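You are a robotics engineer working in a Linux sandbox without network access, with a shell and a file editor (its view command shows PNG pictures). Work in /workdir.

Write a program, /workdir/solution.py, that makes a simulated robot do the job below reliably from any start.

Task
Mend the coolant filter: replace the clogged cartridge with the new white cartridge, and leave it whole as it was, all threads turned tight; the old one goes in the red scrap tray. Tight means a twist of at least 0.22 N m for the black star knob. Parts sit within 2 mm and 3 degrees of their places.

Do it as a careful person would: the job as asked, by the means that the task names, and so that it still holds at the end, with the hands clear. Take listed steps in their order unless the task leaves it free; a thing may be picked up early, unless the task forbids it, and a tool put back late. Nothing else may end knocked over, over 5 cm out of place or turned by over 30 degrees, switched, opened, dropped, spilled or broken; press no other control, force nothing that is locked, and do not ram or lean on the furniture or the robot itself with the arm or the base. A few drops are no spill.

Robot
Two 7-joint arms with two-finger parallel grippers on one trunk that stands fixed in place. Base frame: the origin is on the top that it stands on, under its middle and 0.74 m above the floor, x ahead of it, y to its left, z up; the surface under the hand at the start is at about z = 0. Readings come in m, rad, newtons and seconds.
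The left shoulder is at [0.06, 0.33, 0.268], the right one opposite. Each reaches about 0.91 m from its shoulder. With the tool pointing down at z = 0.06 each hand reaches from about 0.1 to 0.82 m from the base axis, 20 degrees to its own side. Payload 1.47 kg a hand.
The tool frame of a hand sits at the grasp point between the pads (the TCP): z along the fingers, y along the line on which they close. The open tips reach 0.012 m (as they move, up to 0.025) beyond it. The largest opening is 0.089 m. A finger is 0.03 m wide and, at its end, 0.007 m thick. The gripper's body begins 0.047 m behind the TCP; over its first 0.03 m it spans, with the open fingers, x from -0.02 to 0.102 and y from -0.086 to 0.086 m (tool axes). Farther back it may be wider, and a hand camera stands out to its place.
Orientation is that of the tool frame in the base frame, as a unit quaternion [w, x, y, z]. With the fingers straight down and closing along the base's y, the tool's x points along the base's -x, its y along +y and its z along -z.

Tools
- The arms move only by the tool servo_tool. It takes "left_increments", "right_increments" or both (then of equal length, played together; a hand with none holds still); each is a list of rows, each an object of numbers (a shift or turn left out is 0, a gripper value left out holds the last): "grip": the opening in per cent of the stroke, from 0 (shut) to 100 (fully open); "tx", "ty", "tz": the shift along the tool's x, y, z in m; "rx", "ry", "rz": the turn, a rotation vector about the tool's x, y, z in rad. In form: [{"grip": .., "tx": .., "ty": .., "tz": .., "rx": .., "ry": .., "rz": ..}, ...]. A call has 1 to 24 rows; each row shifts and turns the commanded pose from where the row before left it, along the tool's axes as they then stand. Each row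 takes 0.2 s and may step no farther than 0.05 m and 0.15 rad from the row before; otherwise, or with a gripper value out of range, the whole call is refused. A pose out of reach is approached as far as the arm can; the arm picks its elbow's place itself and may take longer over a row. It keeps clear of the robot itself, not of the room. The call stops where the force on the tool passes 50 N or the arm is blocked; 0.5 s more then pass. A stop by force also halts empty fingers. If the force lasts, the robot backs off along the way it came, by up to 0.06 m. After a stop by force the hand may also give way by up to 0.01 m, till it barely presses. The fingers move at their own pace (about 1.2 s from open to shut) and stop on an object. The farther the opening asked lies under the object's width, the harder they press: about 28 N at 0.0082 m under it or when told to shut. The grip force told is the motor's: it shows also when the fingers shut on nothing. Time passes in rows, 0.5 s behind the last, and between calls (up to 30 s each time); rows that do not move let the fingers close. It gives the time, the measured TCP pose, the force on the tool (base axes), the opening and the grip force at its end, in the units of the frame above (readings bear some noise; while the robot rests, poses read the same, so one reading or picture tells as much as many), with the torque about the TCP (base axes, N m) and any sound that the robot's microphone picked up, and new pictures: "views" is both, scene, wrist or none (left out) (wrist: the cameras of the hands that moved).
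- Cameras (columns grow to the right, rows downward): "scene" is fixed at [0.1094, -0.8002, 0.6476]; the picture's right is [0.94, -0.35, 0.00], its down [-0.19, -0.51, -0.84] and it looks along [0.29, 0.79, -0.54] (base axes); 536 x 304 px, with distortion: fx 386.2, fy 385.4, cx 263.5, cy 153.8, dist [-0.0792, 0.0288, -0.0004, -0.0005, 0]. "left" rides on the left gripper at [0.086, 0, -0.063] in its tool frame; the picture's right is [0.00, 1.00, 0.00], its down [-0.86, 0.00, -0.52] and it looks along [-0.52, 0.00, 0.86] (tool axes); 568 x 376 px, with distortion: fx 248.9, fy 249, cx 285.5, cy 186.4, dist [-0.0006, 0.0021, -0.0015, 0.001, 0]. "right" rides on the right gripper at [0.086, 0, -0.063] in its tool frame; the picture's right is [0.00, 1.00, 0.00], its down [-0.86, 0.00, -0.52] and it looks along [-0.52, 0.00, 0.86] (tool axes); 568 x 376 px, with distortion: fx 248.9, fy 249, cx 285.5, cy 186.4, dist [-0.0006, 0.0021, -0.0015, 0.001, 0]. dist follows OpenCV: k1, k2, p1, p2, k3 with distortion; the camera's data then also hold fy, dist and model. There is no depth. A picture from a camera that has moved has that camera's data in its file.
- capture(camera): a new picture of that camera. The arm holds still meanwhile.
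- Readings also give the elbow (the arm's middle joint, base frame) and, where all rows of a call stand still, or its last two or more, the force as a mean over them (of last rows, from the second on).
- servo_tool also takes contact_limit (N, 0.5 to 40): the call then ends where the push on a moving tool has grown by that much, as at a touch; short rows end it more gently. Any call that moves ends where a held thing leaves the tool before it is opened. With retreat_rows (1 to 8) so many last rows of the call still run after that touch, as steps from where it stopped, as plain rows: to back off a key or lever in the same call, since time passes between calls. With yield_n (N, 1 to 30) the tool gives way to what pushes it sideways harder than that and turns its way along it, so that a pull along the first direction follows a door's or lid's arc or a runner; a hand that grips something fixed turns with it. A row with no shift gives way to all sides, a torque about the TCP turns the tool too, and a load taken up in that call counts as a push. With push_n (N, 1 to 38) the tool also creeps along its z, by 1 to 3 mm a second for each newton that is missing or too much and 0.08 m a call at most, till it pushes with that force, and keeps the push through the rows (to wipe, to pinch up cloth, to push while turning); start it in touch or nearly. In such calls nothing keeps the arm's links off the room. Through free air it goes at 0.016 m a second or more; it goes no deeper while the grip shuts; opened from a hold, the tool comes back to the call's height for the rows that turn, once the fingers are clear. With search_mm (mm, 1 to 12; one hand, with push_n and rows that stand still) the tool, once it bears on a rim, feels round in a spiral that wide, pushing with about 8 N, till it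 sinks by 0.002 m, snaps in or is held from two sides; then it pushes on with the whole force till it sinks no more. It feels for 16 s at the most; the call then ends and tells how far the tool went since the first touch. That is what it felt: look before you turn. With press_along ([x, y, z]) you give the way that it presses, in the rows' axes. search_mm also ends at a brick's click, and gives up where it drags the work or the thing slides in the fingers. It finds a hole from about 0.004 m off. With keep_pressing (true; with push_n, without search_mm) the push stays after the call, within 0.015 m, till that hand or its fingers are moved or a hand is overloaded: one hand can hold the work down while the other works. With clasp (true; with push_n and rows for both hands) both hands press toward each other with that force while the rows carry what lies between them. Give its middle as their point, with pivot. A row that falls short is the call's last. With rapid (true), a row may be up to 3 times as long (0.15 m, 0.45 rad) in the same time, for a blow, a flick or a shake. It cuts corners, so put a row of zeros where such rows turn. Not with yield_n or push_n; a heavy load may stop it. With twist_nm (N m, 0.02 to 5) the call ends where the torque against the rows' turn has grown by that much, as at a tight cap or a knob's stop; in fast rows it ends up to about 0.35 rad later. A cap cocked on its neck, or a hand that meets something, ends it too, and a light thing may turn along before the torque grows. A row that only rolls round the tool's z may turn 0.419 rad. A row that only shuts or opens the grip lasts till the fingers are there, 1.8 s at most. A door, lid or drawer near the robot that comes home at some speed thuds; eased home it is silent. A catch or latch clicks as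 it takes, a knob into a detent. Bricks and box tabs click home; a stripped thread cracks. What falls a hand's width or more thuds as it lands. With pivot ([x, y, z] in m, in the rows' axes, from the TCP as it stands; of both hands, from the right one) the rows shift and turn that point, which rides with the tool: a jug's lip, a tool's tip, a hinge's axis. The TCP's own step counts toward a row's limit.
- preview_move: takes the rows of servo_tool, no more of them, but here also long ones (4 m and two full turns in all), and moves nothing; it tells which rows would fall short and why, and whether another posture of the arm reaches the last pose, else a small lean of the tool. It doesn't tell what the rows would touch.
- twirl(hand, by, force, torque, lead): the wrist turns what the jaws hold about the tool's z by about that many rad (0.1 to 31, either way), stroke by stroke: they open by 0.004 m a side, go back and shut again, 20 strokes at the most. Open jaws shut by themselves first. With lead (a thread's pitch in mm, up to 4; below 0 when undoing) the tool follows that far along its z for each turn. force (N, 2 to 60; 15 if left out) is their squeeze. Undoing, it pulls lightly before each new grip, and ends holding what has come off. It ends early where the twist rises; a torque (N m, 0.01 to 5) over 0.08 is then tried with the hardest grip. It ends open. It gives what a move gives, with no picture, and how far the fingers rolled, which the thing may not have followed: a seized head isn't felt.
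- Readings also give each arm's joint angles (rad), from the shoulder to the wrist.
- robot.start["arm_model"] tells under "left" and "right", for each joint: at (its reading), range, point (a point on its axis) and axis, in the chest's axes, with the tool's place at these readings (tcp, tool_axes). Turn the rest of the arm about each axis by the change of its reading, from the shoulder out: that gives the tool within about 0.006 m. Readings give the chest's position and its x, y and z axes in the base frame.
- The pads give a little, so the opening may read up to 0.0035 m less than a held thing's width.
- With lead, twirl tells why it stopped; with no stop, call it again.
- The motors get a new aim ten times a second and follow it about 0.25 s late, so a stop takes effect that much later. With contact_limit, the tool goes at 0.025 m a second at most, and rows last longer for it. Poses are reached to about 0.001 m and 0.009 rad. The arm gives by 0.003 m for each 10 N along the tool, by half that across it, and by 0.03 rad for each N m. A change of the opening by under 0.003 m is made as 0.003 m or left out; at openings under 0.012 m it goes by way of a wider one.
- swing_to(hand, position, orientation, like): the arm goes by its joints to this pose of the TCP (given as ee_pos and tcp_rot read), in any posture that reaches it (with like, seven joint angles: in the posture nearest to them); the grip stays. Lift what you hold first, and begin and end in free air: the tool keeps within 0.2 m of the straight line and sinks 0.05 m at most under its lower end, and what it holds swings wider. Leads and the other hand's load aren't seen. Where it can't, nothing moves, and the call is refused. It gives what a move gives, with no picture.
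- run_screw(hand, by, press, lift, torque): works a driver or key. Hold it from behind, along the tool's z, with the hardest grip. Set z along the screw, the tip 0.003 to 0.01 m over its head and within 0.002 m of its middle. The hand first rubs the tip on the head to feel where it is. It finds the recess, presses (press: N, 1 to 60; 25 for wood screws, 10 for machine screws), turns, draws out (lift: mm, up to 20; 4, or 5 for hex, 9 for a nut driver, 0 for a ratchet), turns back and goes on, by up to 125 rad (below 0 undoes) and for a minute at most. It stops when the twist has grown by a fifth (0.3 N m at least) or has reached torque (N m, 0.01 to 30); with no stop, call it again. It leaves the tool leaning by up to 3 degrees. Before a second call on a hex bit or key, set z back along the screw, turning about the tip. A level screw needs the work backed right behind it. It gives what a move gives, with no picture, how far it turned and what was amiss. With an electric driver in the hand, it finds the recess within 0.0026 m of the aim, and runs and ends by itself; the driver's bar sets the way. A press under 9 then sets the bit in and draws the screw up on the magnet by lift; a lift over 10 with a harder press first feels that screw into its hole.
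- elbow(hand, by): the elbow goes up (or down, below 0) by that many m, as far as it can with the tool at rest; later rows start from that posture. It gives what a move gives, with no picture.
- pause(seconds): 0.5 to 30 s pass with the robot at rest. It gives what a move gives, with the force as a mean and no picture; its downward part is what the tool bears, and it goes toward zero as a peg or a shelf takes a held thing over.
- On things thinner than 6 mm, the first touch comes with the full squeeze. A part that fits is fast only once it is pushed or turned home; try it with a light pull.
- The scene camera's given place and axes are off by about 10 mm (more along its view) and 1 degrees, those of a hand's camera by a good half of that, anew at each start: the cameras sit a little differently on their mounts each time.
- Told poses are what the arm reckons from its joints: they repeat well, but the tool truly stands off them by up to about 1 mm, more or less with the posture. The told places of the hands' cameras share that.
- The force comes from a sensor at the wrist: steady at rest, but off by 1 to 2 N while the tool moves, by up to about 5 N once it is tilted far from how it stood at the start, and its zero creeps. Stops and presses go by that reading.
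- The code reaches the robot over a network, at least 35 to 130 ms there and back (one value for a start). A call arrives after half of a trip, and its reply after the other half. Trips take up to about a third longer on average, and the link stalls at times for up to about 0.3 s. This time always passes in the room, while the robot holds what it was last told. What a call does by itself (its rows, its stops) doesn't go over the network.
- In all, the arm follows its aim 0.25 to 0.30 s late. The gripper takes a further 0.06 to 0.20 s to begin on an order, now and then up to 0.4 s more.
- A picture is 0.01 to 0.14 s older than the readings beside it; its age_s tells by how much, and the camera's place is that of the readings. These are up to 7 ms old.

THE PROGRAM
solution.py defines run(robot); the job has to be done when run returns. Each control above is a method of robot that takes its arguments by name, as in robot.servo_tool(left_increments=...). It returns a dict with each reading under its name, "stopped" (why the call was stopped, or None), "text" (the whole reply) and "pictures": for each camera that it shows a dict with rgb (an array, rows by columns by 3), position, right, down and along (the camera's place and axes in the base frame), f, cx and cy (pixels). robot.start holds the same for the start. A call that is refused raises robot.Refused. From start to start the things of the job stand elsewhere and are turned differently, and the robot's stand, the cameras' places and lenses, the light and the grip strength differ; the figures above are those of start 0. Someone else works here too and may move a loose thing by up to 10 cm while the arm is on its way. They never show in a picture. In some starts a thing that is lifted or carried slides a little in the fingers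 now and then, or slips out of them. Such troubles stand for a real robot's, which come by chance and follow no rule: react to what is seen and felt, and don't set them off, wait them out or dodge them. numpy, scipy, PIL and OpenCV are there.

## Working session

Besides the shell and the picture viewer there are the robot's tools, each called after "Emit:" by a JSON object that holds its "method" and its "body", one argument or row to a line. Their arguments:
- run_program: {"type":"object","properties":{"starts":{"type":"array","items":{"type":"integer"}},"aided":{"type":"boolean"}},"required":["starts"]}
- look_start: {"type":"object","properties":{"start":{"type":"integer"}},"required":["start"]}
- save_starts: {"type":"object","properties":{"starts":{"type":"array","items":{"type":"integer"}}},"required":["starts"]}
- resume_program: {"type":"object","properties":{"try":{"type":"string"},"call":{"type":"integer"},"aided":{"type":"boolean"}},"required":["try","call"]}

Start 0 reads:
t: 0.0
left_ee_pos: [0.3739, 0.115, 0.3662]
left_tcp_rot: [-0.001, 0.0, 1.0, 0.0]
left_force: [0.0, 0.0, 0.0]
left_wrist_torque: [0.0, 0.0, 0.0]
left_width: 0.0888
left_gripper_force: 0.0
left_joint angles: [0.684, -0.321, -0.068, 1.97, -0.021, 1.494, -2.52]
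left_elbow: [0.029, 0.3601, 0.5627]
right_ee_pos: [0.3228, -0.2222, 0.3731]
right_tcp_rot: [-0.001, 0.0, 1.0, 0.0]
right_force: [0.0, 0.0, 0.0]
right_wrist_torque: [0.0, 0.0, 0.0]
right_width: 0.0888
right_gripper_force: 0.1
right_joint angles: [1.082, -0.735, -0.424, 2.173, -0.279, 1.655, -2.405]
right_elbow: [0.0039, -0.482, 0.5178]
chest position: [0.0001, -0.0001, 0.2679]
chest axes: [[1.0, 0.0004, 0.0], [-0.0004, 1.0, 0.0], [0.0, 0.0, 1.0]]
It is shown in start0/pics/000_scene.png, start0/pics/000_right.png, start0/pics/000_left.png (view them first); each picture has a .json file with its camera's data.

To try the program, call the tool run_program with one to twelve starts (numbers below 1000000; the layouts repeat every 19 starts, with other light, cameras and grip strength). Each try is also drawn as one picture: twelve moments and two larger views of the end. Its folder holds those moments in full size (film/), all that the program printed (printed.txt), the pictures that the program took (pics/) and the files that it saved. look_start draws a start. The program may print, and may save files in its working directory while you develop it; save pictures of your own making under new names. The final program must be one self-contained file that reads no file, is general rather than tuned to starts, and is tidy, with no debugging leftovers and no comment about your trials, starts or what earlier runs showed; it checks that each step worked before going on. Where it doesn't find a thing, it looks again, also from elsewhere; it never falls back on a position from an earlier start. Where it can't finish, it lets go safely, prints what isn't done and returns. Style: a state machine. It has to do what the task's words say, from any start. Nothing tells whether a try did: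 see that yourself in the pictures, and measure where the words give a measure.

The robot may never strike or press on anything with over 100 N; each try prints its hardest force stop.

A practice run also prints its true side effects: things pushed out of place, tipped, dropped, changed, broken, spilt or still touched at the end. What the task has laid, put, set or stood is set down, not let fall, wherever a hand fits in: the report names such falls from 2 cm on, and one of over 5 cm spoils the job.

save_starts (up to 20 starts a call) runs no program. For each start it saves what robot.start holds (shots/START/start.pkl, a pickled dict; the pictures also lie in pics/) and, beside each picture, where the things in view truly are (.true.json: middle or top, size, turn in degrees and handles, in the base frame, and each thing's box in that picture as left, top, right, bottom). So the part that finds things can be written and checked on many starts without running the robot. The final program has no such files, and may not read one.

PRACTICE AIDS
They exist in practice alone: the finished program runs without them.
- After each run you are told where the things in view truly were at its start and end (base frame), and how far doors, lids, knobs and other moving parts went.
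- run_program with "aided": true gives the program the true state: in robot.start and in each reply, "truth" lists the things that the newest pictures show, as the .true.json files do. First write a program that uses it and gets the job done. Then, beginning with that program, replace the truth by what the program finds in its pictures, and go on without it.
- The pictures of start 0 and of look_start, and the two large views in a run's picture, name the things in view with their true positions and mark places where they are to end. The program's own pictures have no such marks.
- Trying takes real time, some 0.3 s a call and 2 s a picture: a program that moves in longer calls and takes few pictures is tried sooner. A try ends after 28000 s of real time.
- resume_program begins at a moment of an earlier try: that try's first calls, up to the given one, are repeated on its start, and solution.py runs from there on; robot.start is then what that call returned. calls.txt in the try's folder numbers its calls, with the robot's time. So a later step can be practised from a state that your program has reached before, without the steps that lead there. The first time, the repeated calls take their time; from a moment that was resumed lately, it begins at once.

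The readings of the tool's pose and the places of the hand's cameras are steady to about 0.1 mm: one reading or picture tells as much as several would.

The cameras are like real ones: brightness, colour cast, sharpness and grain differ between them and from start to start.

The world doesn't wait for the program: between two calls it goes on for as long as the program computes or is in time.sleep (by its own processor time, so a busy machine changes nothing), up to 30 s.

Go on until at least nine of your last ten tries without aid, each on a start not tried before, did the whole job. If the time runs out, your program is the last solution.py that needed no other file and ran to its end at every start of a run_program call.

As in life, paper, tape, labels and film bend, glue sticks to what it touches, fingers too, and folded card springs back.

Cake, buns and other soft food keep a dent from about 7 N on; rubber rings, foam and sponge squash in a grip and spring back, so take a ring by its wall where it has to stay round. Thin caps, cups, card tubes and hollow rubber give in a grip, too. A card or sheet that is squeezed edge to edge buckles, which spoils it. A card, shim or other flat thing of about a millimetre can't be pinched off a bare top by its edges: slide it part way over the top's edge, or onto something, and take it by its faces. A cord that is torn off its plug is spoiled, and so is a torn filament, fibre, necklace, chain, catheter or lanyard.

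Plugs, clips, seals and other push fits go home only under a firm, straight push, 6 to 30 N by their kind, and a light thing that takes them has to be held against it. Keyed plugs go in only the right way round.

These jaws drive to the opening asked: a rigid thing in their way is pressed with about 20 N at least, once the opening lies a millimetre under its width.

```bash
cd /workdir; ls -laR . | head -50; cat start0/pics/*.json; nproc; python3 -c "import cv2, scipy, numpy; print(cv2.__version__, scipy.__version__, numpy.__version__)"
```

```text
.:
total 16
drwxr-xr-x  4 agent agent 4096 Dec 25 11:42 .
drwxr-xr-x 22 root  root  4096 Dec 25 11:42 ..
drwxr-xr-x  2 agent agent 4096 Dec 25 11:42 pics
drwxr-xr-x  3 agent agent 4096 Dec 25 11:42 start0

./pics:
total 8
drwxr-xr-x 2 agent agent 4096 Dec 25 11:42 .
drwxr-xr-x 4 agent agent 4096 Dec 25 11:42 ..

./start0:
total 12
drwxr-xr-x 3 agent agent 4096 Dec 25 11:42 .
drwxr-xr-x 4 agent agent 4096 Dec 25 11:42 ..
drwxr-xr-x 2 agent agent 4096 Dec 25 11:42 pics

./start0/pics:
total 832
drwxr-xr-x 2 agent agent   4096 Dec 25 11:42 .
drwxr-xr-x 3 agent agent   4096 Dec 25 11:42 ..
-rw-r--r-- 1 agent agent    270 Jan  1  1970 000_left.json
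-rw-r--r-- 1 agent agent 317219 Jan  1  1970 000_left.png
-rw-r--r-- 1 agent agent    270 Jan  1  1970 000_right.json
-rw-r--r-- 1 agent agent 301208 Jan  1  1970 000_right.png
-rw-r--r-- 1 agent agent    279 Jan  1  1970 000_scene.json
-rw-r--r-- 1 agent agent 208394 Jan  1  1970 000_scene.png
{"position": [0.2889, 0.114, 0.4289], "right": [-0.0012, 1.0, 0.0007], "down": [0.857, 0.0006, 0.5154], "along": [0.5154, 0.0012, -0.857], "f": 248.9, "cx": 285.5, "cy": 186.4, "fy": 249.0, "dist": [-0.0006, 0.0021, -0.0015, 0.001, 0], "model": "radial", "age_s": 0.022}{"position": [0.2378, -0.2204, 0.436], "right": [-0.0004, 1.0, 0.0003], "down": [0.857, 0.0003, 0.5153], "along": [0.5153, 0.0004, -0.857], "f": 248.9, "cx": 285.5, "cy": 186.4, "fy": 249.0, "dist": [-0.0006, 0.0021, -0.0015, 0.001, 0], "model": "radial", "age_s": 0.05}{"position": [0.1094, -0.8002, 0.6476], "right": [0.9379, -0.3469, 0.0], "down": [-0.1885, -0.5098, -0.8394], "along": [0.2911, 0.7873, -0.5435], "f": 386.2, "cx": 263.5, "cy": 153.8, "fy": 385.4, "dist": [-0.0792, 0.0288, -0.0004, -0.0005, 0], "model": "radial", "age_s": 0.025}2
4.12.0 1.16.1 2.3.5
```

View /workdir/start0/pics/000_scene.png

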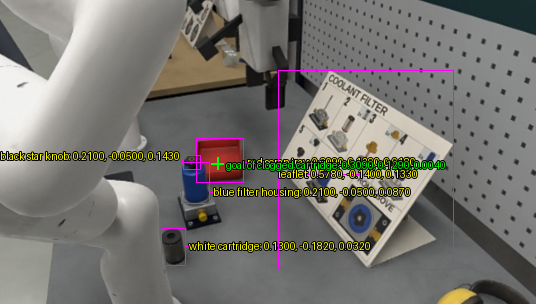

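View /workdir/start0/pics/000_right.png

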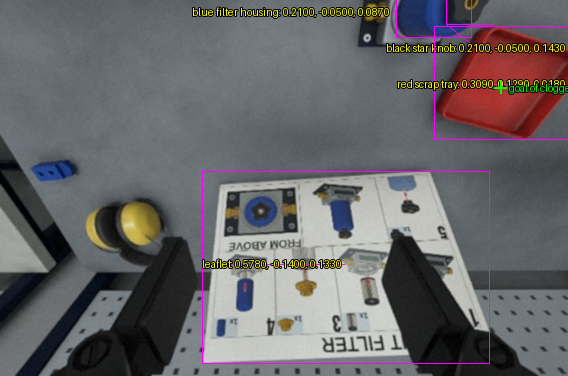

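View /workdir/start0/pics/000_left.png

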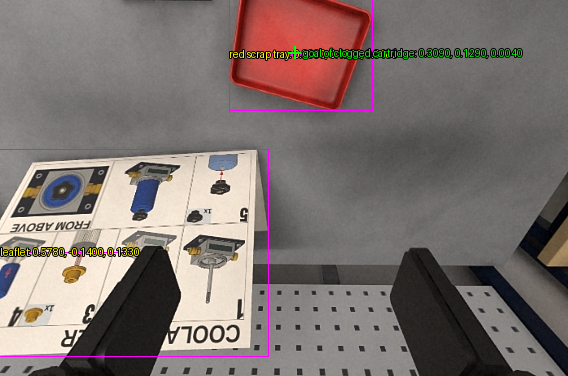

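Emit:
{"method": "save_starts", "body": {
  "starts": [0,1,2,3,4,5,6,7,8,9,10,11,12,13,14,15,16,17,18]
}}

```text
shots/0: start.pkl, pics/000_scene.true.json, pics/000_right.true.json, pics/000_left.true.json
shots/1: start.pkl, pics/000_scene.true.json, pics/000_right.true.json, pics/000_left.true.json
shots/2: start.pkl, pics/000_scene.true.json, pics/000_right.true.json, pics/000_left.true.json
shots/3: start.pkl, pics/000_scene.true.json, pics/000_right.true.json, pics/000_left.true.json
shots/4: start.pkl, pics/000_scene.true.json, pics/000_right.true.json, pics/000_left.true.json
shots/5: start.pkl, pics/000_scene.true.json, pics/000_right.true.json, pics/000_left.true.json
shots/6: start.pkl, pics/000_scene.true.json, pics/000_right.true.json, pics/000_left.true.json
shots/7: start.pkl, pics/000_scene.true.json, pics/000_right.true.json, pics/000_left.true.json
shots/8: start.pkl, pics/000_scene.true.json, pics/000_right.true.json, pics/000_left.true.json
shots/9: start.pkl, pics/000_scene.true.json, pics/000_right.true.json, pics/000_left.true.json
shots/10: start.pkl, pics/000_scene.true.json, pics/000_right.true.json, pics/000_left.true.json
shots/11: start.pkl, pics/000_scene.true.json, pics/000_right.true.json, pics/000_left.true.json
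shots/12: start.pkl, pics/000_scene.true.json, pics/000_right.true.json, pics/000_left.true.json
shots/13: start.pkl, pics/000_scene.true.json, pics/000_right.true.json, pics/000_left.true.json
shots/14: start.pkl, pics/000_scene.true.json, pics/000_right.true.json, pics/000_left.true.json
shots/15: start.pkl, pics/000_scene.true.json, pics/000_right.true.json, pics/000_left.true.json
shots/16: start.pkl, pics/000_scene.true.json, pics/000_right.true.json, pics/000_left.true.json
shots/17: start.pkl, pics/000_scene.true.json, pics/000_right.true.json, pics/000_left.true.json
shots/18: start.pkl, pics/000_scene.true.json, pics/000_right.true.json, pics/000_left.true.json
```

```bash
cd /workdir; ls shots/0 shots/0/pics; cat shots/0/pics/*.true.json; python3 -c "
import pickle
s=pickle.load(open('shots/0/start.pkl','rb'))
for k,v in s.items():
    if k=='pictures':
        for c,p in v.items(): print(c,{a:(b.shape if hasattr(b,'shape') and a=='rgb' else b) for a,b in p.items()})
    else: print(k,v)
"
```

```text
shots/0:
pics
start.pkl

shots/0/pics:
000_left.json
000_left.png
000_left.true.json
000_right.json
000_right.png
000_right.true.json
000_scene.json
000_scene.png
000_scene.true.json
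{"time_s": 0.0, "things": [{"name": "white cartridge", "centre": [0.13, -0.182, 0.032], "size": [0.042, 0.041, 0.064], "yaw": -103.0, "tilt": 0, "foot_top_z": [0.0, 0.064]}, {"name": "blue filter housing", "centre": [0.21, -0.05, 0.087], "size": [0.056, 0.056, 0.089], "yaw": -90.0, "tilt": 0, "foot_top_z": [0.042, 0.131]}, {"name": "black star knob", "centre": [0.21, -0.05, 0.143], "size": [0.035, 0.033, 0.023], "yaw": -90.0, "tilt": 0, "foot_top_z": [0.131, 0.154]}, {"name": "scrap", "top": [0.309, 0.129, 0.004], "size": [0.164, 0.124], "yaw": -104.0}, {"name": "red scrap tray", "centre": [0.309, 0.129, 0.018], "size": [0.17, 0.13, 0.035], "yaw": -104.0, "tilt": 0, "foot_top_z": [0.0, 0.035], "box": [229, -7, 372, 110]}, {"name": "leaflet", "centre": [0.578, -0.14, 0.133], "size": [0.42, 0.193, 0.265], "yaw": -86.0, "tilt": 0, "foot_top_z": [0.0, 0.265], "box": [-5, 149, 268, 356]}]}{"time_s": 0.0, "things": [{"name": "white cartridge", "centre": [0.13, -0.182, 0.032], "size": [0.042, 0.041, 0.064], "yaw": -103.0, "tilt": 0, "foot_top_z": [0.0, 0.064]}, {"name": "blue filter housing", "centre": [0.21, -0.05, 0.087], "size": [0.056, 0.056, 0.089], "yaw": -90.0, "tilt": 0, "foot_top_z": [0.042, 0.131], "box": [396, -8, 471, 37]}, {"name": "black star knob", "centre": [0.21, -0.05, 0.143], "size": [0.035, 0.033, 0.023], "yaw": -90.0, "tilt": 0, "foot_top_z": [0.131, 0.154], "box": [446, -8, 493, 24]}, {"name": "scrap", "top": [0.309, 0.129, 0.004], "size": [0.164, 0.124], "yaw": -104.0}, {"name": "red scrap tray", "centre": [0.309, 0.129, 0.018], "size": [0.17, 0.13, 0.035], "yaw": -104.0, "tilt": 0, "foot_top_z": [0.0, 0.035], "box": [434, 26, 579, 139]}, {"name": "leaflet", "centre": [0.578, -0.14, 0.133], "size": [0.42, 0.193, 0.265], "yaw": -86.0, "tilt": 0, "foot_top_z":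 [0.0, 0.265], "box": [202, 171, 489, 363]}]}{"time_s": 0.0, "things": [{"name": "white cartridge", "centre": [0.13, -0.182, 0.032], "size": [0.042, 0.041, 0.064], "yaw": -103.0, "tilt": 0, "foot_top_z": [0.0, 0.064], "box": [161, 228, 185, 265]}, {"name": "blue filter housing", "centre": [0.21, -0.05, 0.087], "size": [0.056, 0.056, 0.089], "yaw": -90.0, "tilt": 0, "foot_top_z": [0.042, 0.131], "box": [181, 162, 209, 203]}, {"name": "black star knob", "centre": [0.21, -0.05, 0.143], "size": [0.035, 0.033, 0.023], "yaw": -90.0, "tilt": 0, "foot_top_z": [0.131, 0.154], "box": [183, 155, 200, 169]}, {"name": "scrap", "top": [0.309, 0.129, 0.004], "size": [0.164, 0.124], "yaw": -104.0}, {"name": "red scrap tray", "centre": [0.309, 0.129, 0.018], "size": [0.17, 0.13, 0.035], "yaw": -104.0, "tilt": 0, "foot_top_z": [0.0, 0.035], "box": [196, 138, 243, 182]}, {"name": "leaflet", "centre": [0.578, -0.14, 0.133], "size": [0.42, 0.193, 0.265], "yaw": -86.0, "tilt": 0, "foot_top_z": [0.0, 0.265], "box": [278, 70, 453, 269]}]}stopped None
text t: 0.0
left_ee_pos: [0.3739, 0.115, 0.3662]
left_tcp_rot: [-0.001, 0.0, 1.0, 0.0]
left_force: [0.0, 0.0, 0.0]
left_wrist_torque: [0.0, 0.0, 0.0]
left_width: 0.0888
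left_gripper_force: 0.0
left_joint angles: [0.684, -0.321, -0.068, 1.97, -0.021, 1.494, -2.52]
left_elbow: [0.029, 0.3601, 0.5627]
right_ee_pos: [0.3228, -0.2222, 0.3731]
right_tcp_rot: [-0.001, 0.0, 1.0, 0.0]
right_force: [0.0, 0.0, 0.0]
right_wrist_torque: [0.0, 0.0, 0.0]
right_width: 0.0888
right_gripper_force: 0.1
right_joint angles: [1.082, -0.735, -0.424, 2.173, -0.279, 1.655, -2.405]
right_elbow: [0.0039, -0.482, 0.5178]
chest position: [0.0001, -0.0001, 0.2679]
chest axes: [[1.0, 0.0004, 0.0], [-0.0004, 1.0, 0.0], [0.0, 0.0, 1.0]]
t 0.0
left_ee_pos [0.3739, 0.115, 0.3662]
left_tcp_rot [-0.001, 0.0, 1.0, 0.0]
left_force [0.0, 0.0, 0.0]
left_wrist_torque [0.0, 0.0, 0.0]
left_width 0.0888
left_gripper_force 0.0
left_joint angles [0.684, -0.321, -0.068, 1.97, -0.021, 1.494, -2.52]
left_elbow [0.029, 0.3601, 0.5627]
right_ee_pos [0.3228, -0.2222, 0.3731]
right_tcp_rot [-0.001, 0.0, 1.0, 0.0]
right_force [0.0, 0.0, 0.0]
right_wrist_torque [0.0, 0.0, 0.0]
right_width 0.0888
right_gripper_force 0.1
right_joint angles [1.082, -0.735, -0.424, 2.173, -0.279, 1.655, -2.405]
right_elbow [0.0039, -0.482, 0.5178]
chest position [0.0001, -0.0001, 0.2679]
chest axes [[1.0, 0.0004, 0.0], [-0.0004, 1.0, 0.0], [0.0, 0.0, 1.0]]
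scene {'position': array([ 0.1094, -0.8002,  0.6476]), 'right': array([ 0.9379, -0.3469,  0.    ]), 'down': array([-0.1885, -0.5098, -0.8394]), 'along': array([ 0.2911,  0.7873, -0.5435]), 'f': 386.2, 'cx': 263.5, 'cy': 153.8, 'fy': 385.4, 'dist': array([-0.0792,  0.0288, -0.0004, -0.0005,  0.    ]), 'model': 'radial', 'age_s': 0.025, 'rgb': (304, 536, 3)}
right {'position': array([ 0.2378, -0.2204,  0.436 ]), 'right': array([-4.e-04,  1.e+00,  3.e-04]), 'down': array([8.570e-01, 3.000e-04, 5.153e-01]), 'along': array([ 5.153e-01,  4.000e-04, -8.570e-01]), 'f': 248.9, 'cx': 285.5, 'cy': 186.4, 'fy': 249.0, 'dist': array([-0.0006,  0.0021, -0.0015,  0.001 ,  0.    ]), 'model': 'radial', 'age_s': 0.05, 'rgb': (376, 568, 3)}
left {'position': array([0.2889, 0.114 , 0.4289]), 'right': array([-1.2e-03,  1.0e+00,  7.0e-04]), 'down': array([8.570e-01, 6.000e-04, 5.154e-01]), 'along': array([ 0.5154,  0.0012, -0.857 ]), 'f': 248.9, 'cx': 285.5, 'cy': 186.4, 'fy': 249.0, 'dist': array([-0.0006,  0.0021, -0.0015,  0.001 ,  0.    ]), 'model': 'radial', 'age_s': 0.022, 'rgb': (376, 568, 3)}
arm_model {'left': {'at': [0.68487, -0.32184, -0.06842, 1.97013, -0.02129, 1.49365, -2.52026], 'range': [[-3.05433, 3.05433], [-2.02458, 2.05949], [-3.05433, 3.05433], [-0.05236, 3.15905], [-3.05433, 3.05433], [-1.65806, 3.10669], [-3.05433, 3.05433]], 'point': [[0.06, 0.33, 0.0], [0.06, 0.33, 0.0], [-0.0118, 0.3886, 0.278], [0.029, 0.36, 0.2946], [0.3124, 0.1589, 0.3451], [0.3124, 0.1589, 0.3451], [0.3741, 0.1147, 0.248]], 'axis': [[0.0, 0.0, -1.0], [0.6326, 0.7745, 0.0], [0.245, -0.2001, -0.9487], [0.581, 0.8136, -0.0216], [-0.8104, 0.5807, 0.0781], [0.5825, 0.8129, -0.0003], [0.001, -0.0003, 1.0]], 'slides': [False, False, False, False, False, False, False], 'tcp': [0.374, 0.1147, 0.0982], 'tool_axes':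 [[-1.0, 0.0003, 0.001], [0.0003, 1.0, 0.0003], [-0.001, 0.0003, -1.0]]}, 'right': {'at': [1.08193, -0.73409, -0.42394, 2.17276, -0.27943, 1.65475, -2.40576], 'range': [[-3.05433, 3.05433], [-2.02458, 2.05949], [-3.05433, 3.05433], [-0.05236, 3.15905], [-3.05433, 3.05433], [-1.65806, 3.10669], [-3.05433, 3.05433]], 'point': [[0.06, -0.33, 0.0], [0.06, -0.33, 0.0], [-0.0322, -0.5033, 0.2176], [0.0036, -0.4821, 0.2496], [0.2666, -0.2733, 0.3522], [0.2666, -0.2733, 0.3522], [0.3229, -0.2223, 0.2552]], 'axis': [[0.0, 0.0, 1.0], [-0.8829, 0.4696, 0.0], [-0.3146, -0.5915, 0.7424], [-0.6614, 0.6976, 0.2756], [0.7394, 0.6682, 0.0829], [-0.6705, 0.7419, 0.0007], [-0.0011, -0.0001, -1.0]], 'slides': [False, False, False, False, False, False, False], 'tcp': [0.3227, -0.2223, 0.1054], 'tool_axes': [[-1.0, 0.0009, 0.0011], [0.0009, 1.0, -0.0001], [-0.0011, -0.0001, -1.0]]}}
```

```bash
cd /workdir; python3 -c "
import json,glob
for i in range(19):
    t=json.load(open(f'shots/{i}/pics/000_scene.true.json'))
    print('--',i, json.load(open(f'shots/{i}/pics/000_scene.json'))['position'])
    for x in t['things']:
        print('  ',x['name'],x.get('centre',x.get('top')),x['size'],x['yaw'],x.get('foot_top_z'),x.get('box'))
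"
python3 -c "
import cv2,numpy as np
for k,(a,b) in enumerate([(0,6),(6,12),(12,19)]):
    rows=[]
    for i in range(a,b):
        ims=[cv2.imread(f'/workdir/shots/{i}/pics/000_{c}.png') for c in ['scene','right','left']]
        ims=[cv2.resize(m,(int(m.shape[1]*304/m.shape[0]),304)) for m in ims]
        r=np.hstack(ims); cv2.putText(r,str(i),(5,20),0,0.7,(0,255,0),2); rows.append(r)
    w=max(r.shape[1] for r in rows)
    rows=[np.pad(r,((0,0),(0,w-r.shape[1]),(0,0))) for r in rows]
    cv2.imwrite(f'/tmp/m{k}.png',np.vstack(rows))
"
```

```text
-- 0 [0.1094, -0.8002, 0.6476]
   white cartridge [0.13, -0.182, 0.032] [0.042, 0.041, 0.064] -103.0 [0.0, 0.064] [161, 228, 185, 265]
   blue filter housing [0.21, -0.05, 0.087] [0.056, 0.056, 0.089] -90.0 [0.042, 0.131] [181, 162, 209, 203]
   black star knob [0.21, -0.05, 0.143] [0.035, 0.033, 0.023] -90.0 [0.131, 0.154] [183, 155, 200, 169]
   scrap [0.309, 0.129, 0.004] [0.164, 0.124] -104.0 None None
   red scrap tray [0.309, 0.129, 0.018] [0.17, 0.13, 0.035] -104.0 [0.0, 0.035] [196, 138, 243, 182]
   leaflet [0.578, -0.14, 0.133] [0.42, 0.193, 0.265] -86.0 [0.0, 0.265] [278, 70, 453, 269]
-- 1 [-0.0828, 0.5921, 0.7996]
   white cartridge [0.084, 0.04, 0.032] [0.042, 0.041, 0.064] -68.0 [0.0, 0.064] [263, 222, 281, 253]
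   blue filter housing [0.21, 0.0, 0.087] [0.056, 0.056, 0.089] -90.0 [0.042, 0.131] [216, 179, 241, 217]
   black star knob [0.21, 0.0, 0.143] [0.035, 0.033, 0.023] -90.0 [0.131, 0.154] [220, 173, 236, 187]
   scrap [0.294, 0.18, 0.004] [0.164, 0.124] -75.0 None None
   leaflet [0.514, -0.098, 0.133] [0.42, 0.193, 0.265] -95.0 [0.0, 0.265] [75, 54, 214, 230]
   red scrap tray [0.294, 0.18, 0.018] [0.17, 0.13, 0.035] -75.0 [0.0, 0.035] [127, 227, 203, 294]
-- 2 [-0.2452, 0.4076, 0.8072]
   white cartridge [0.259, -0.307, 0.032] [0.042, 0.041, 0.064] -78.0 [0.0, 0.064] [309, 132, 324, 157]
   blue filter housing [0.26, -0.05, 0.087] [0.056, 0.056, 0.089] -90.0 [0.042, 0.131] [243, 158, 265, 194]
   black star knob [0.26, -0.05, 0.143] [0.035, 0.033, 0.023] -90.0 [0.131, 0.154] [246, 152, 261, 166]
   scrap [0.245, 0.246, 0.004] [0.164, 0.124] -125.0 None None
   leaflet [0.552, -0.049, 0.133] [0.42, 0.193, 0.265] -78.0 [0.0, 0.265] [101, 37, 253, 203]
   red scrap tray [0.245, 0.246, 0.018] [0.17, 0.13, 0.035] -125.0 [0.0, 0.035] None
-- 3 [-0.1277, -0.411, 0.8447]
   white cartridge [0.152, -0.206, 0.032] [0.042, 0.041, 0.064] -123.0 [0.0, 0.064] [282, 231, 303, 255]
   blue filter housing [0.26, -0.05, 0.087] [0.056, 0.056, 0.089] -90.0 [0.042, 0.131] [266, 147, 290, 183]
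   black star knob [0.26, -0.05, 0.143] [0.035, 0.033, 0.023] -90.0 [0.131, 0.154] [270, 141, 287, 156]
   scrap [0.158, 0.122, 0.004] [0.164, 0.124] -111.0 None None
   leaflet [0.605, -0.063, 0.133] [0.42, 0.193, 0.265] -111.0 [0.0, 0.265] [302, -4, 437, 184]
   red scrap tray [0.158, 0.122, 0.018] [0.17, 0.13, 0.035] -111.0 [0.0, 0.035] [171, 130, 237, 194]
-- 4 [0.1581, 0.6474, 0.4246]
   white cartridge [0.22, -0.274, 0.032] [0.042, 0.041, 0.064] -176.0 [0.0, 0.064] [317, 164, 331, 186]
   blue filter housing [0.26, -0.15, 0.087] [0.056, 0.056, 0.089] -90.0 [0.042, 0.131] [296, 156, 317, 189]
   black star knob [0.26, -0.15, 0.143] [0.035, 0.033, 0.023] -90.0 [0.131, 0.154] [302, 149, 314, 160]
   scrap [0.306, 0.047, 0.004] [0.164, 0.124] -122.0 None None
   leaflet [0.549, -0.055, 0.133] [0.42, 0.193, 0.265] -97.0 [0.0, 0.265] [122, 101, 262, 250]
   red scrap tray [0.306, 0.047, 0.018] [0.17, 0.13, 0.035] -122.0 [0.0, 0.035] [232, 202, 316, 259]
-- 5 [-0.3859, 0.2094, 0.8096]
   white cartridge [0.282, -0.161, 0.032] [0.042, 0.041, 0.064] -173.0 [0.0, 0.064] [260, 155, 269, 175]
   blue filter housing [0.21, -0.15, 0.087] [0.056, 0.056, 0.089] -90.0 [0.042, 0.131] [265, 156, 283, 184]
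   black star knob [0.21, -0.15, 0.143] [0.035, 0.033, 0.023] -90.0 [0.131, 0.154] [269, 150, 281, 162]
   scrap [0.173, 0.123, 0.004] [0.164, 0.124] -124.0 None None
   leaflet [0.482, -0.186, 0.133] [0.42, 0.193, 0.265] -71.0 [0.0, 0.265] [183, 51, 298, 179]
-- 6 [-0.1355, -0.3495, 0.8492]
   white cartridge [0.327, -0.203, 0.032] [0.042, 0.041, 0.064] 91.0 [0.0, 0.064] [343, 212, 366, 241]
   blue filter housing [0.26, -0.05, 0.087] [0.056, 0.056, 0.089] -90.0 [0.042, 0.131] [274, 179, 299, 216]
   black star knob [0.26, -0.05, 0.143] [0.035, 0.033, 0.023] -90.0 [0.131, 0.154] [279, 173, 296, 189]
   scrap [0.216, 0.19, 0.004] [0.164, 0.124] -53.0 None None
   leaflet [0.56, 0.078, 0.133] [0.42, 0.193, 0.265] -109.0 [0.0, 0.265] [254, 7, 402, 188]
   red scrap tray [0.216, 0.19, 0.018] [0.17, 0.13, 0.035] -53.0 [0.0, 0.035] [167, 147, 240, 196]
-- 7 [-0.0339, -0.0716, 1.0941]
   white cartridge [0.24, -0.295, 0.032] [0.042, 0.041, 0.064] 111.0 [0.0, 0.064] [355, 174, 377, 194]
   blue filter housing [0.26, -0.15, 0.087] [0.056, 0.056, 0.089] -90.0 [0.042, 0.131] [307, 149, 332, 176]
   black star knob [0.26, -0.15, 0.143] [0.035, 0.033, 0.023] -90.0 [0.131, 0.154] [314, 150, 329, 164]
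   scrap [0.148, 0.119, 0.004] [0.164, 0.124] -96.0 None None
   leaflet [0.535, -0.171, 0.133] [0.42, 0.193, 0.265] -110.0 [0.0, 0.265] [263, -7, 440, 146]
-- 8 [-0.1806, -0.4106, 0.8206]
   white cartridge [0.2, -0.198, 0.032] [0.042, 0.041, 0.064] 24.0 [0.0, 0.064] [285, 243, 304, 272]
   blue filter housing [0.26, -0.05, 0.087] [0.056, 0.056, 0.089] -90.0 [0.042, 0.131] [248, 179, 272, 215]
   black star knob [0.26, -0.05, 0.143] [0.035, 0.033, 0.023] -90.0 [0.131, 0.154] [252, 173, 268, 187]
   scrap [0.204, 0.172, 0.004] [0.164, 0.124] -125.0 None None
   leaflet [0.53, -0.187, 0.133] [0.42, 0.193, 0.265] -107.0 [0.0, 0.265] [286, 60, 439, 251]
   red scrap tray [0.204, 0.172, 0.018] [0.17, 0.13, 0.035] -125.0 [0.0, 0.035] [158, 155, 214, 216]
-- 9 [-0.1957, 0.275, 0.9354]
   white cartridge [0.297, -0.039, 0.032] [0.042, 0.041, 0.064] -101.0 [0.0, 0.064] [238, 172, 251, 191]
   blue filter housing [0.21, -0.1, 0.087] [0.056, 0.056, 0.089] -90.0 [0.042, 0.131] [265, 168, 282, 193]
   black star knob [0.21, -0.1, 0.143] [0.035, 0.033, 0.023] -90.0 [0.131, 0.154] [268, 164, 279, 175]
   scrap [0.183, 0.194, 0.004] [0.164, 0.124] -80.0 None None
   leaflet [0.531, 0.004, 0.133] [0.42, 0.193, 0.265] -74.0 [0.0, 0.265] [127, 67, 250, 205]
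   ear defenders [0.62, -0.6, 0.041] [0.126, 0.191, 0.082] -80.0 [0.0, 0.082] [276, 65, 316, 89]
   red scrap tray [0.183, 0.194, 0.018] [0.17, 0.13, 0.035] -80.0 [0.0, 0.035] [174, 215, 240, 281]
-- 10 [-0.1973, -0.5335, 0.7649]
   white cartridge [0.118, -0.021, 0.032] [0.042, 0.041, 0.064] 145.0 [0.0, 0.064] [222, 219, 241, 249]
   blue filter housing [0.16, -0.15, 0.087] [0.056, 0.056, 0.089] -90.0 [0.042, 0.131] [268, 224, 294, 258]
   black star knob [0.16, -0.15, 0.143] [0.035, 0.033, 0.023] -90.0 [0.131, 0.154] [273, 217, 291, 234]
   scrap [0.216, 0.123, 0.004] [0.164, 0.124] -99.0 None None
   leaflet [0.444, -0.067, 0.133] [0.42, 0.193, 0.265] -81.0 [0.0, 0.265] [258, 77, 438, 252]
   red scrap tray [0.216, 0.123, 0.018] [0.17, 0.13, 0.035] -99.0 [0.0, 0.035] [197, 160, 264, 219]
-- 11 [-0.3496, -0.5244, 0.8061]
   white cartridge [-0.002, -0.11, 0.032] [0.042, 0.041, 0.064] -120.0 [0.0, 0.064] [225, 242, 244, 272]
   blue filter housing [0.21, -0.1, 0.087] [0.056, 0.056, 0.089] -90.0 [0.042, 0.131] [278, 179, 300, 213]
   black star knob [0.21, -0.1, 0.143] [0.035, 0.033, 0.023] -90.0 [0.131, 0.154] [283, 173, 298, 185]
   scrap [0.19, 0.131, 0.004] [0.164, 0.124] -67.0 None None
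   leaflet [0.467, 0.021, 0.133] [0.42, 0.193, 0.265] -104.0 [0.0, 0.265] [253, 58, 383, 205]
-- 12 [-0.0089, 0.1247, 1.022]
   white cartridge [0.339, -0.105, 0.032] [0.042, 0.041, 0.064] -2.0 [0.0, 0.064] [306, 118, 324, 140]
   blue filter housing [0.26, 0.0, 0.087] [0.056, 0.056, 0.089] -90.0 [0.042, 0.131] [275, 143, 299, 173]
   black star knob [0.26, 0.0, 0.143] [0.035, 0.033, 0.023] -90.0 [0.131, 0.154] [281, 143, 296, 159]
   scrap [0.323, 0.259, 0.004] [0.164, 0.124] -57.0 None None
   leaflet [0.56, -0.019, 0.133] [0.42, 0.193, 0.265] -85.0 [0.0, 0.265] [173, -8, 344, 120]
   red scrap tray [0.323, 0.259, 0.018] [0.17, 0.13, 0.035] -57.0 [0.0, 0.035] [147, 128, 223, 203]
-- 13 [-0.0932, 0.2762, 0.8705]
   white cartridge [0.166, -0.195, 0.032] [0.042, 0.041, 0.064] 137.0 [0.0, 0.064] [286, 169, 301, 191]
   blue filter housing [0.26, -0.15, 0.087] [0.056, 0.056, 0.089] -90.0 [0.042, 0.131] [252, 151, 270, 179]
   black star knob [0.26, -0.15, 0.143] [0.035, 0.033, 0.023] -90.0 [0.131, 0.154] [255, 147, 267, 158]
   scrap [0.207, 0.036, 0.004] [0.164, 0.124] -75.0 None None
   leaflet [0.543, -0.103, 0.133] [0.42, 0.193, 0.265] -95.0 [0.0, 0.265] [128, 53, 251, 195]
   red scrap tray [0.207, 0.036, 0.018] [0.17, 0.13, 0.035] -75.0 [0.0, 0.035] [203, 195, 267, 262]
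-- 14 [-0.1905, 0.2682, 0.9438]
   white cartridge [0.264, -0.374, 0.032] [0.042, 0.041, 0.064] -152.0 [0.0, 0.064] [341, 104, 358, 127]
   blue filter housing [0.26, -0.05, 0.087] [0.056, 0.056, 0.089] -90.0 [0.042, 0.131] [259, 142, 280, 171]
   black star knob [0.26, -0.05, 0.143] [0.035, 0.033, 0.023] -90.0 [0.131, 0.154] [263, 137, 276, 150]
   scrap [0.224, 0.235, 0.004] [0.164, 0.124] -108.0 None None
   leaflet [0.514, 0.006, 0.133] [0.42, 0.193, 0.265] -77.0 [0.0, 0.265] [134, 21, 275, 183]
-- 15 [-0.2349, -0.3954, 0.7857]
   white cartridge [0.369, -0.164, 0.032] [0.042, 0.041, 0.064] -96.0 [0.0, 0.064] [305, 212, 324, 241]
   blue filter housing [0.26, -0.1, 0.087] [0.056, 0.056, 0.089] -90.0 [0.042, 0.131] [258, 213, 282, 252]
   black star knob [0.26, -0.1, 0.143] [0.035, 0.033, 0.023] -90.0 [0.131, 0.154] [261, 205, 278, 221]
   scrap [0.363, 0.135, 0.004] [0.164, 0.124] -98.0 None None
   red scrap tray [0.363, 0.135, 0.018] [0.17, 0.13, 0.035] -98.0 [0.0, 0.035] [182, 161, 254, 217]
   leaflet [0.586, -0.195, 0.133] [0.42, 0.193, 0.265] -99.0 [0.0, 0.265] [281, 79, 465, 249]
-- 16 [0.3643, 0.6948, 0.752]
   white cartridge [0.366, 0.0, 0.032] [0.042, 0.041, 0.064] -83.0 [0.0, 0.064] [226, 151, 240, 175]
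   blue filter housing [0.26, -0.05, 0.087] [0.056, 0.056, 0.089] -90.0 [0.042, 0.131] [257, 124, 275, 153]
   black star knob [0.26, -0.05, 0.143] [0.035, 0.033, 0.023] -90.0 [0.131, 0.154] [260, 118, 272, 130]
   scrap [0.273, 0.248, 0.004] [0.164, 0.124] -52.0 None None
   leaflet [0.628, -0.147, 0.133] [0.42, 0.193, 0.265] -109.0 [0.0, 0.265] [81, 45, 205, 194]
   red scrap tray [0.273, 0.248, 0.018] [0.17, 0.13, 0.035] -52.0 [0.0, 0.035] [234, 197, 310, 268]
-- 17 [-0.3181, 0.6168, 1.0669]
   white cartridge [0.189, -0.167, 0.032] [0.042, 0.041, 0.064] 46.0 [0.0, 0.064] [289, 160, 302, 180]
   blue filter housing [0.26, 0.0, 0.087] [0.056, 0.056, 0.089] -90.0 [0.042, 0.131] [241, 164, 258, 191]
   black star knob [0.26, 0.0, 0.143] [0.035, 0.033, 0.023] -90.0 [0.131, 0.154] [244, 160, 255, 170]
   scrap [0.235, 0.165, 0.004] [0.164, 0.124] -91.0 None None
   leaflet [0.631, 0.03, 0.133] [0.42, 0.193, 0.265] -86.0 [0.0, 0.265] [123, 63, 228, 186]
   red scrap tray [0.235, 0.165, 0.018] [0.17, 0.13, 0.035] -91.0 [0.0, 0.035] [191, 196, 253, 236]
-- 18 [-0.87, 0.9856, 1.2009]
   white cartridge [0.025, -0.19, 0.032] [0.042, 0.041, 0.064] -69.0 [0.0, 0.064] [299, 165, 307, 180]
   blue filter housing [0.21, 0.0, 0.087] [0.056, 0.056, 0.089] -90.0 [0.042, 0.131] [241, 156, 254, 175]
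   black star knob [0.21, 0.0, 0.143] [0.035, 0.033, 0.023] -90.0 [0.131, 0.154] [243, 151, 251, 159]
   scrap [0.285, 0.251, 0.004] [0.164, 0.124] -115.0 None None
   leaflet [0.507, -0.139, 0.133] [0.42, 0.193, 0.265] -91.0 [0.0, 0.265] [186, 86, 268, 165]
   red scrap tray [0.285, 0.251, 0.018] [0.17, 0.13, 0.035] -115.0 [0.0, 0.035] [176, 184, 200, 209]
```

View /tmp/m0.png

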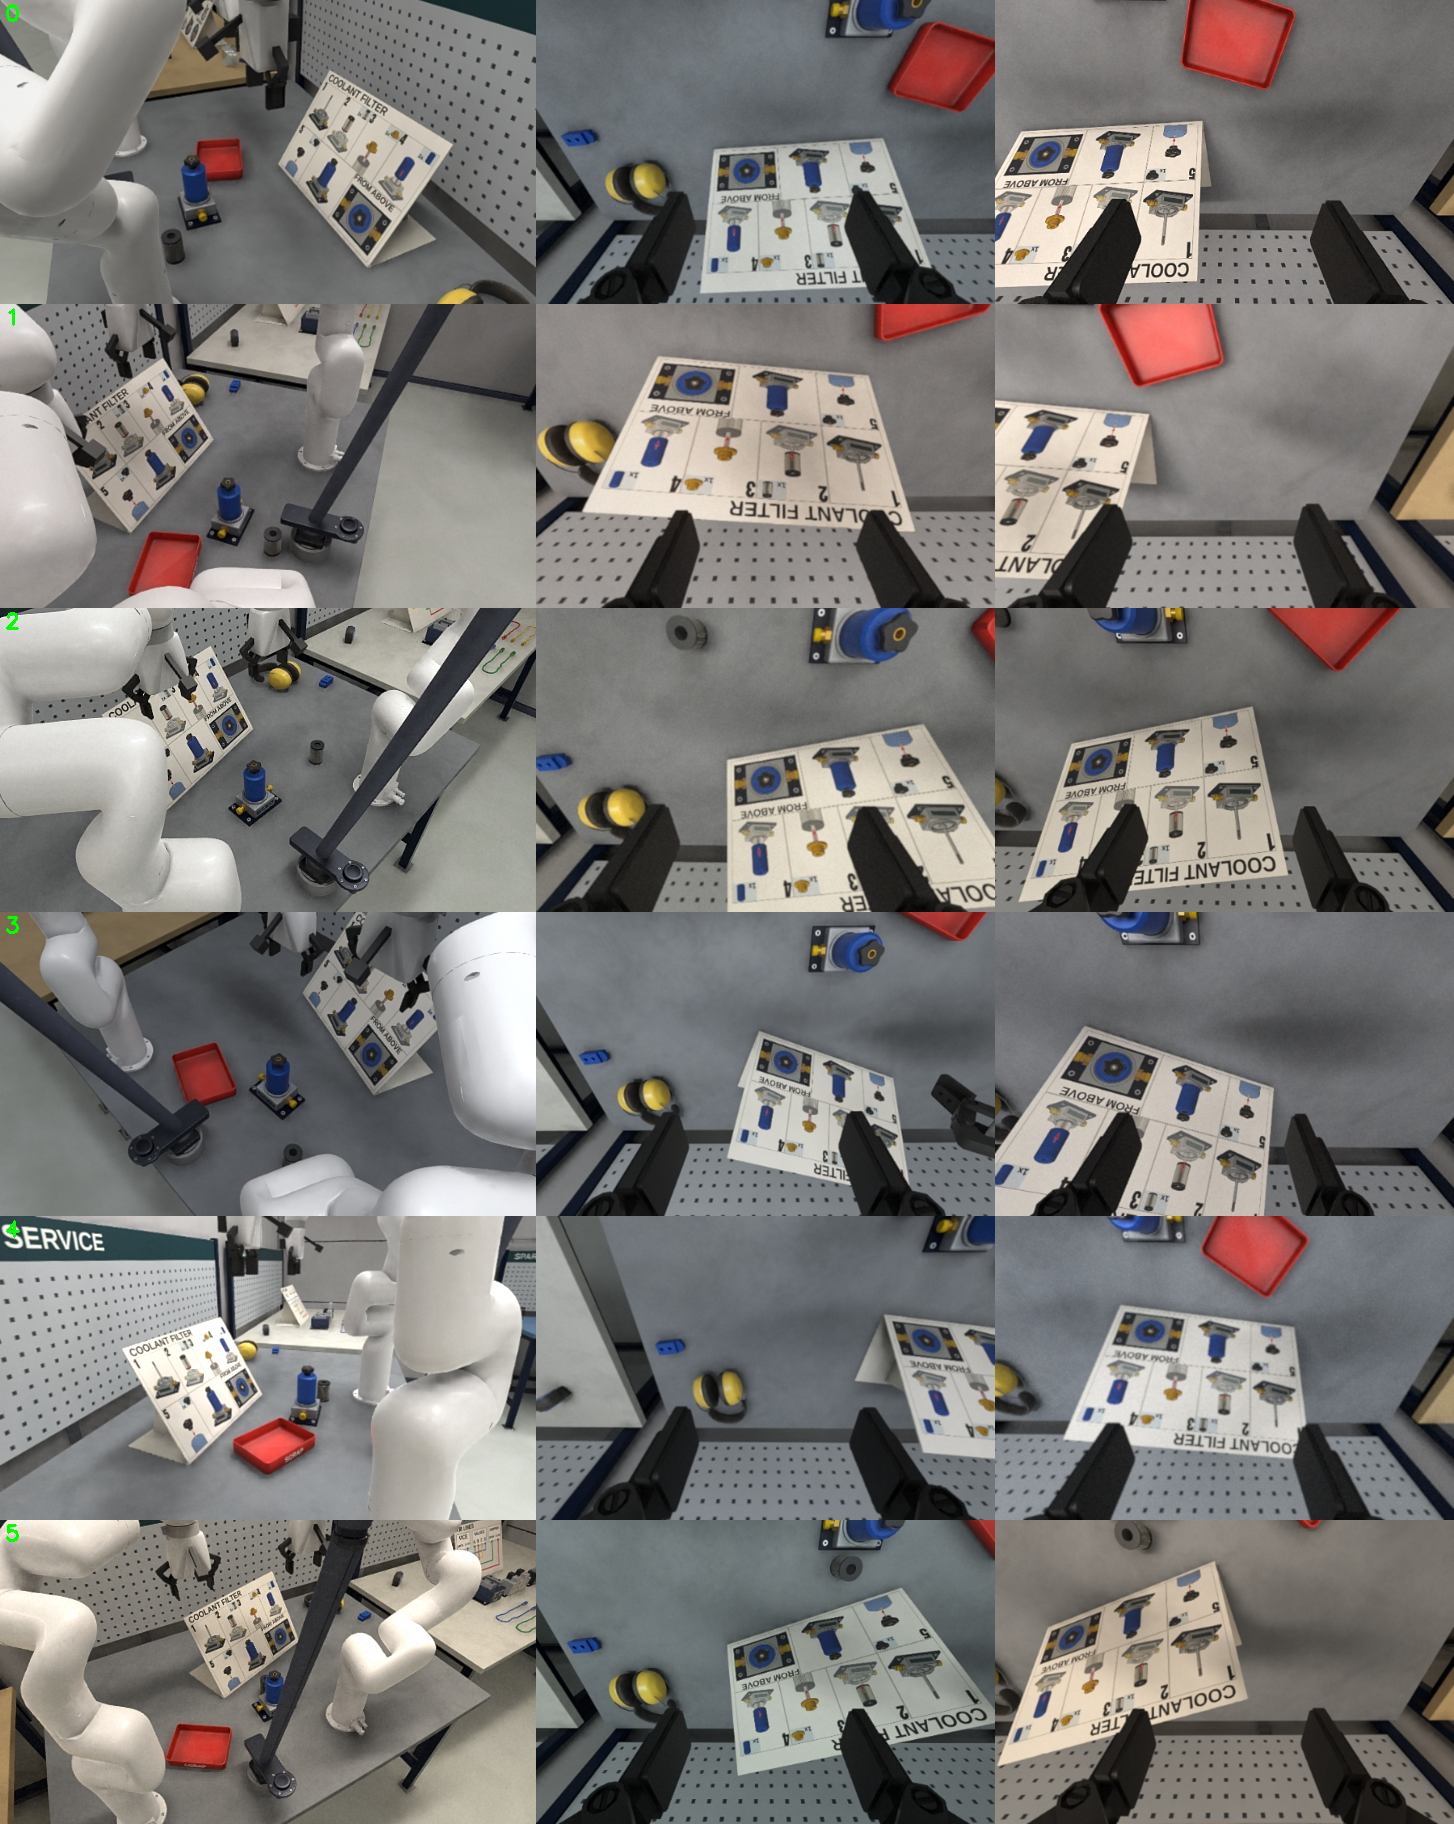

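```bash
cd /workdir; python3 -c "
import cv2,numpy as np
im=cv2.imread('shots/1/pics/000_right.png')
im=cv2.rotate(im,cv2.ROTATE_180)
cv2.imwrite('/tmp/l.png',cv2.resize(im[80:330,80:530],None,fx=3.5,fy=3.5,interpolation=cv2.INTER_CUBIC))
"
```

```text
(no output)
```

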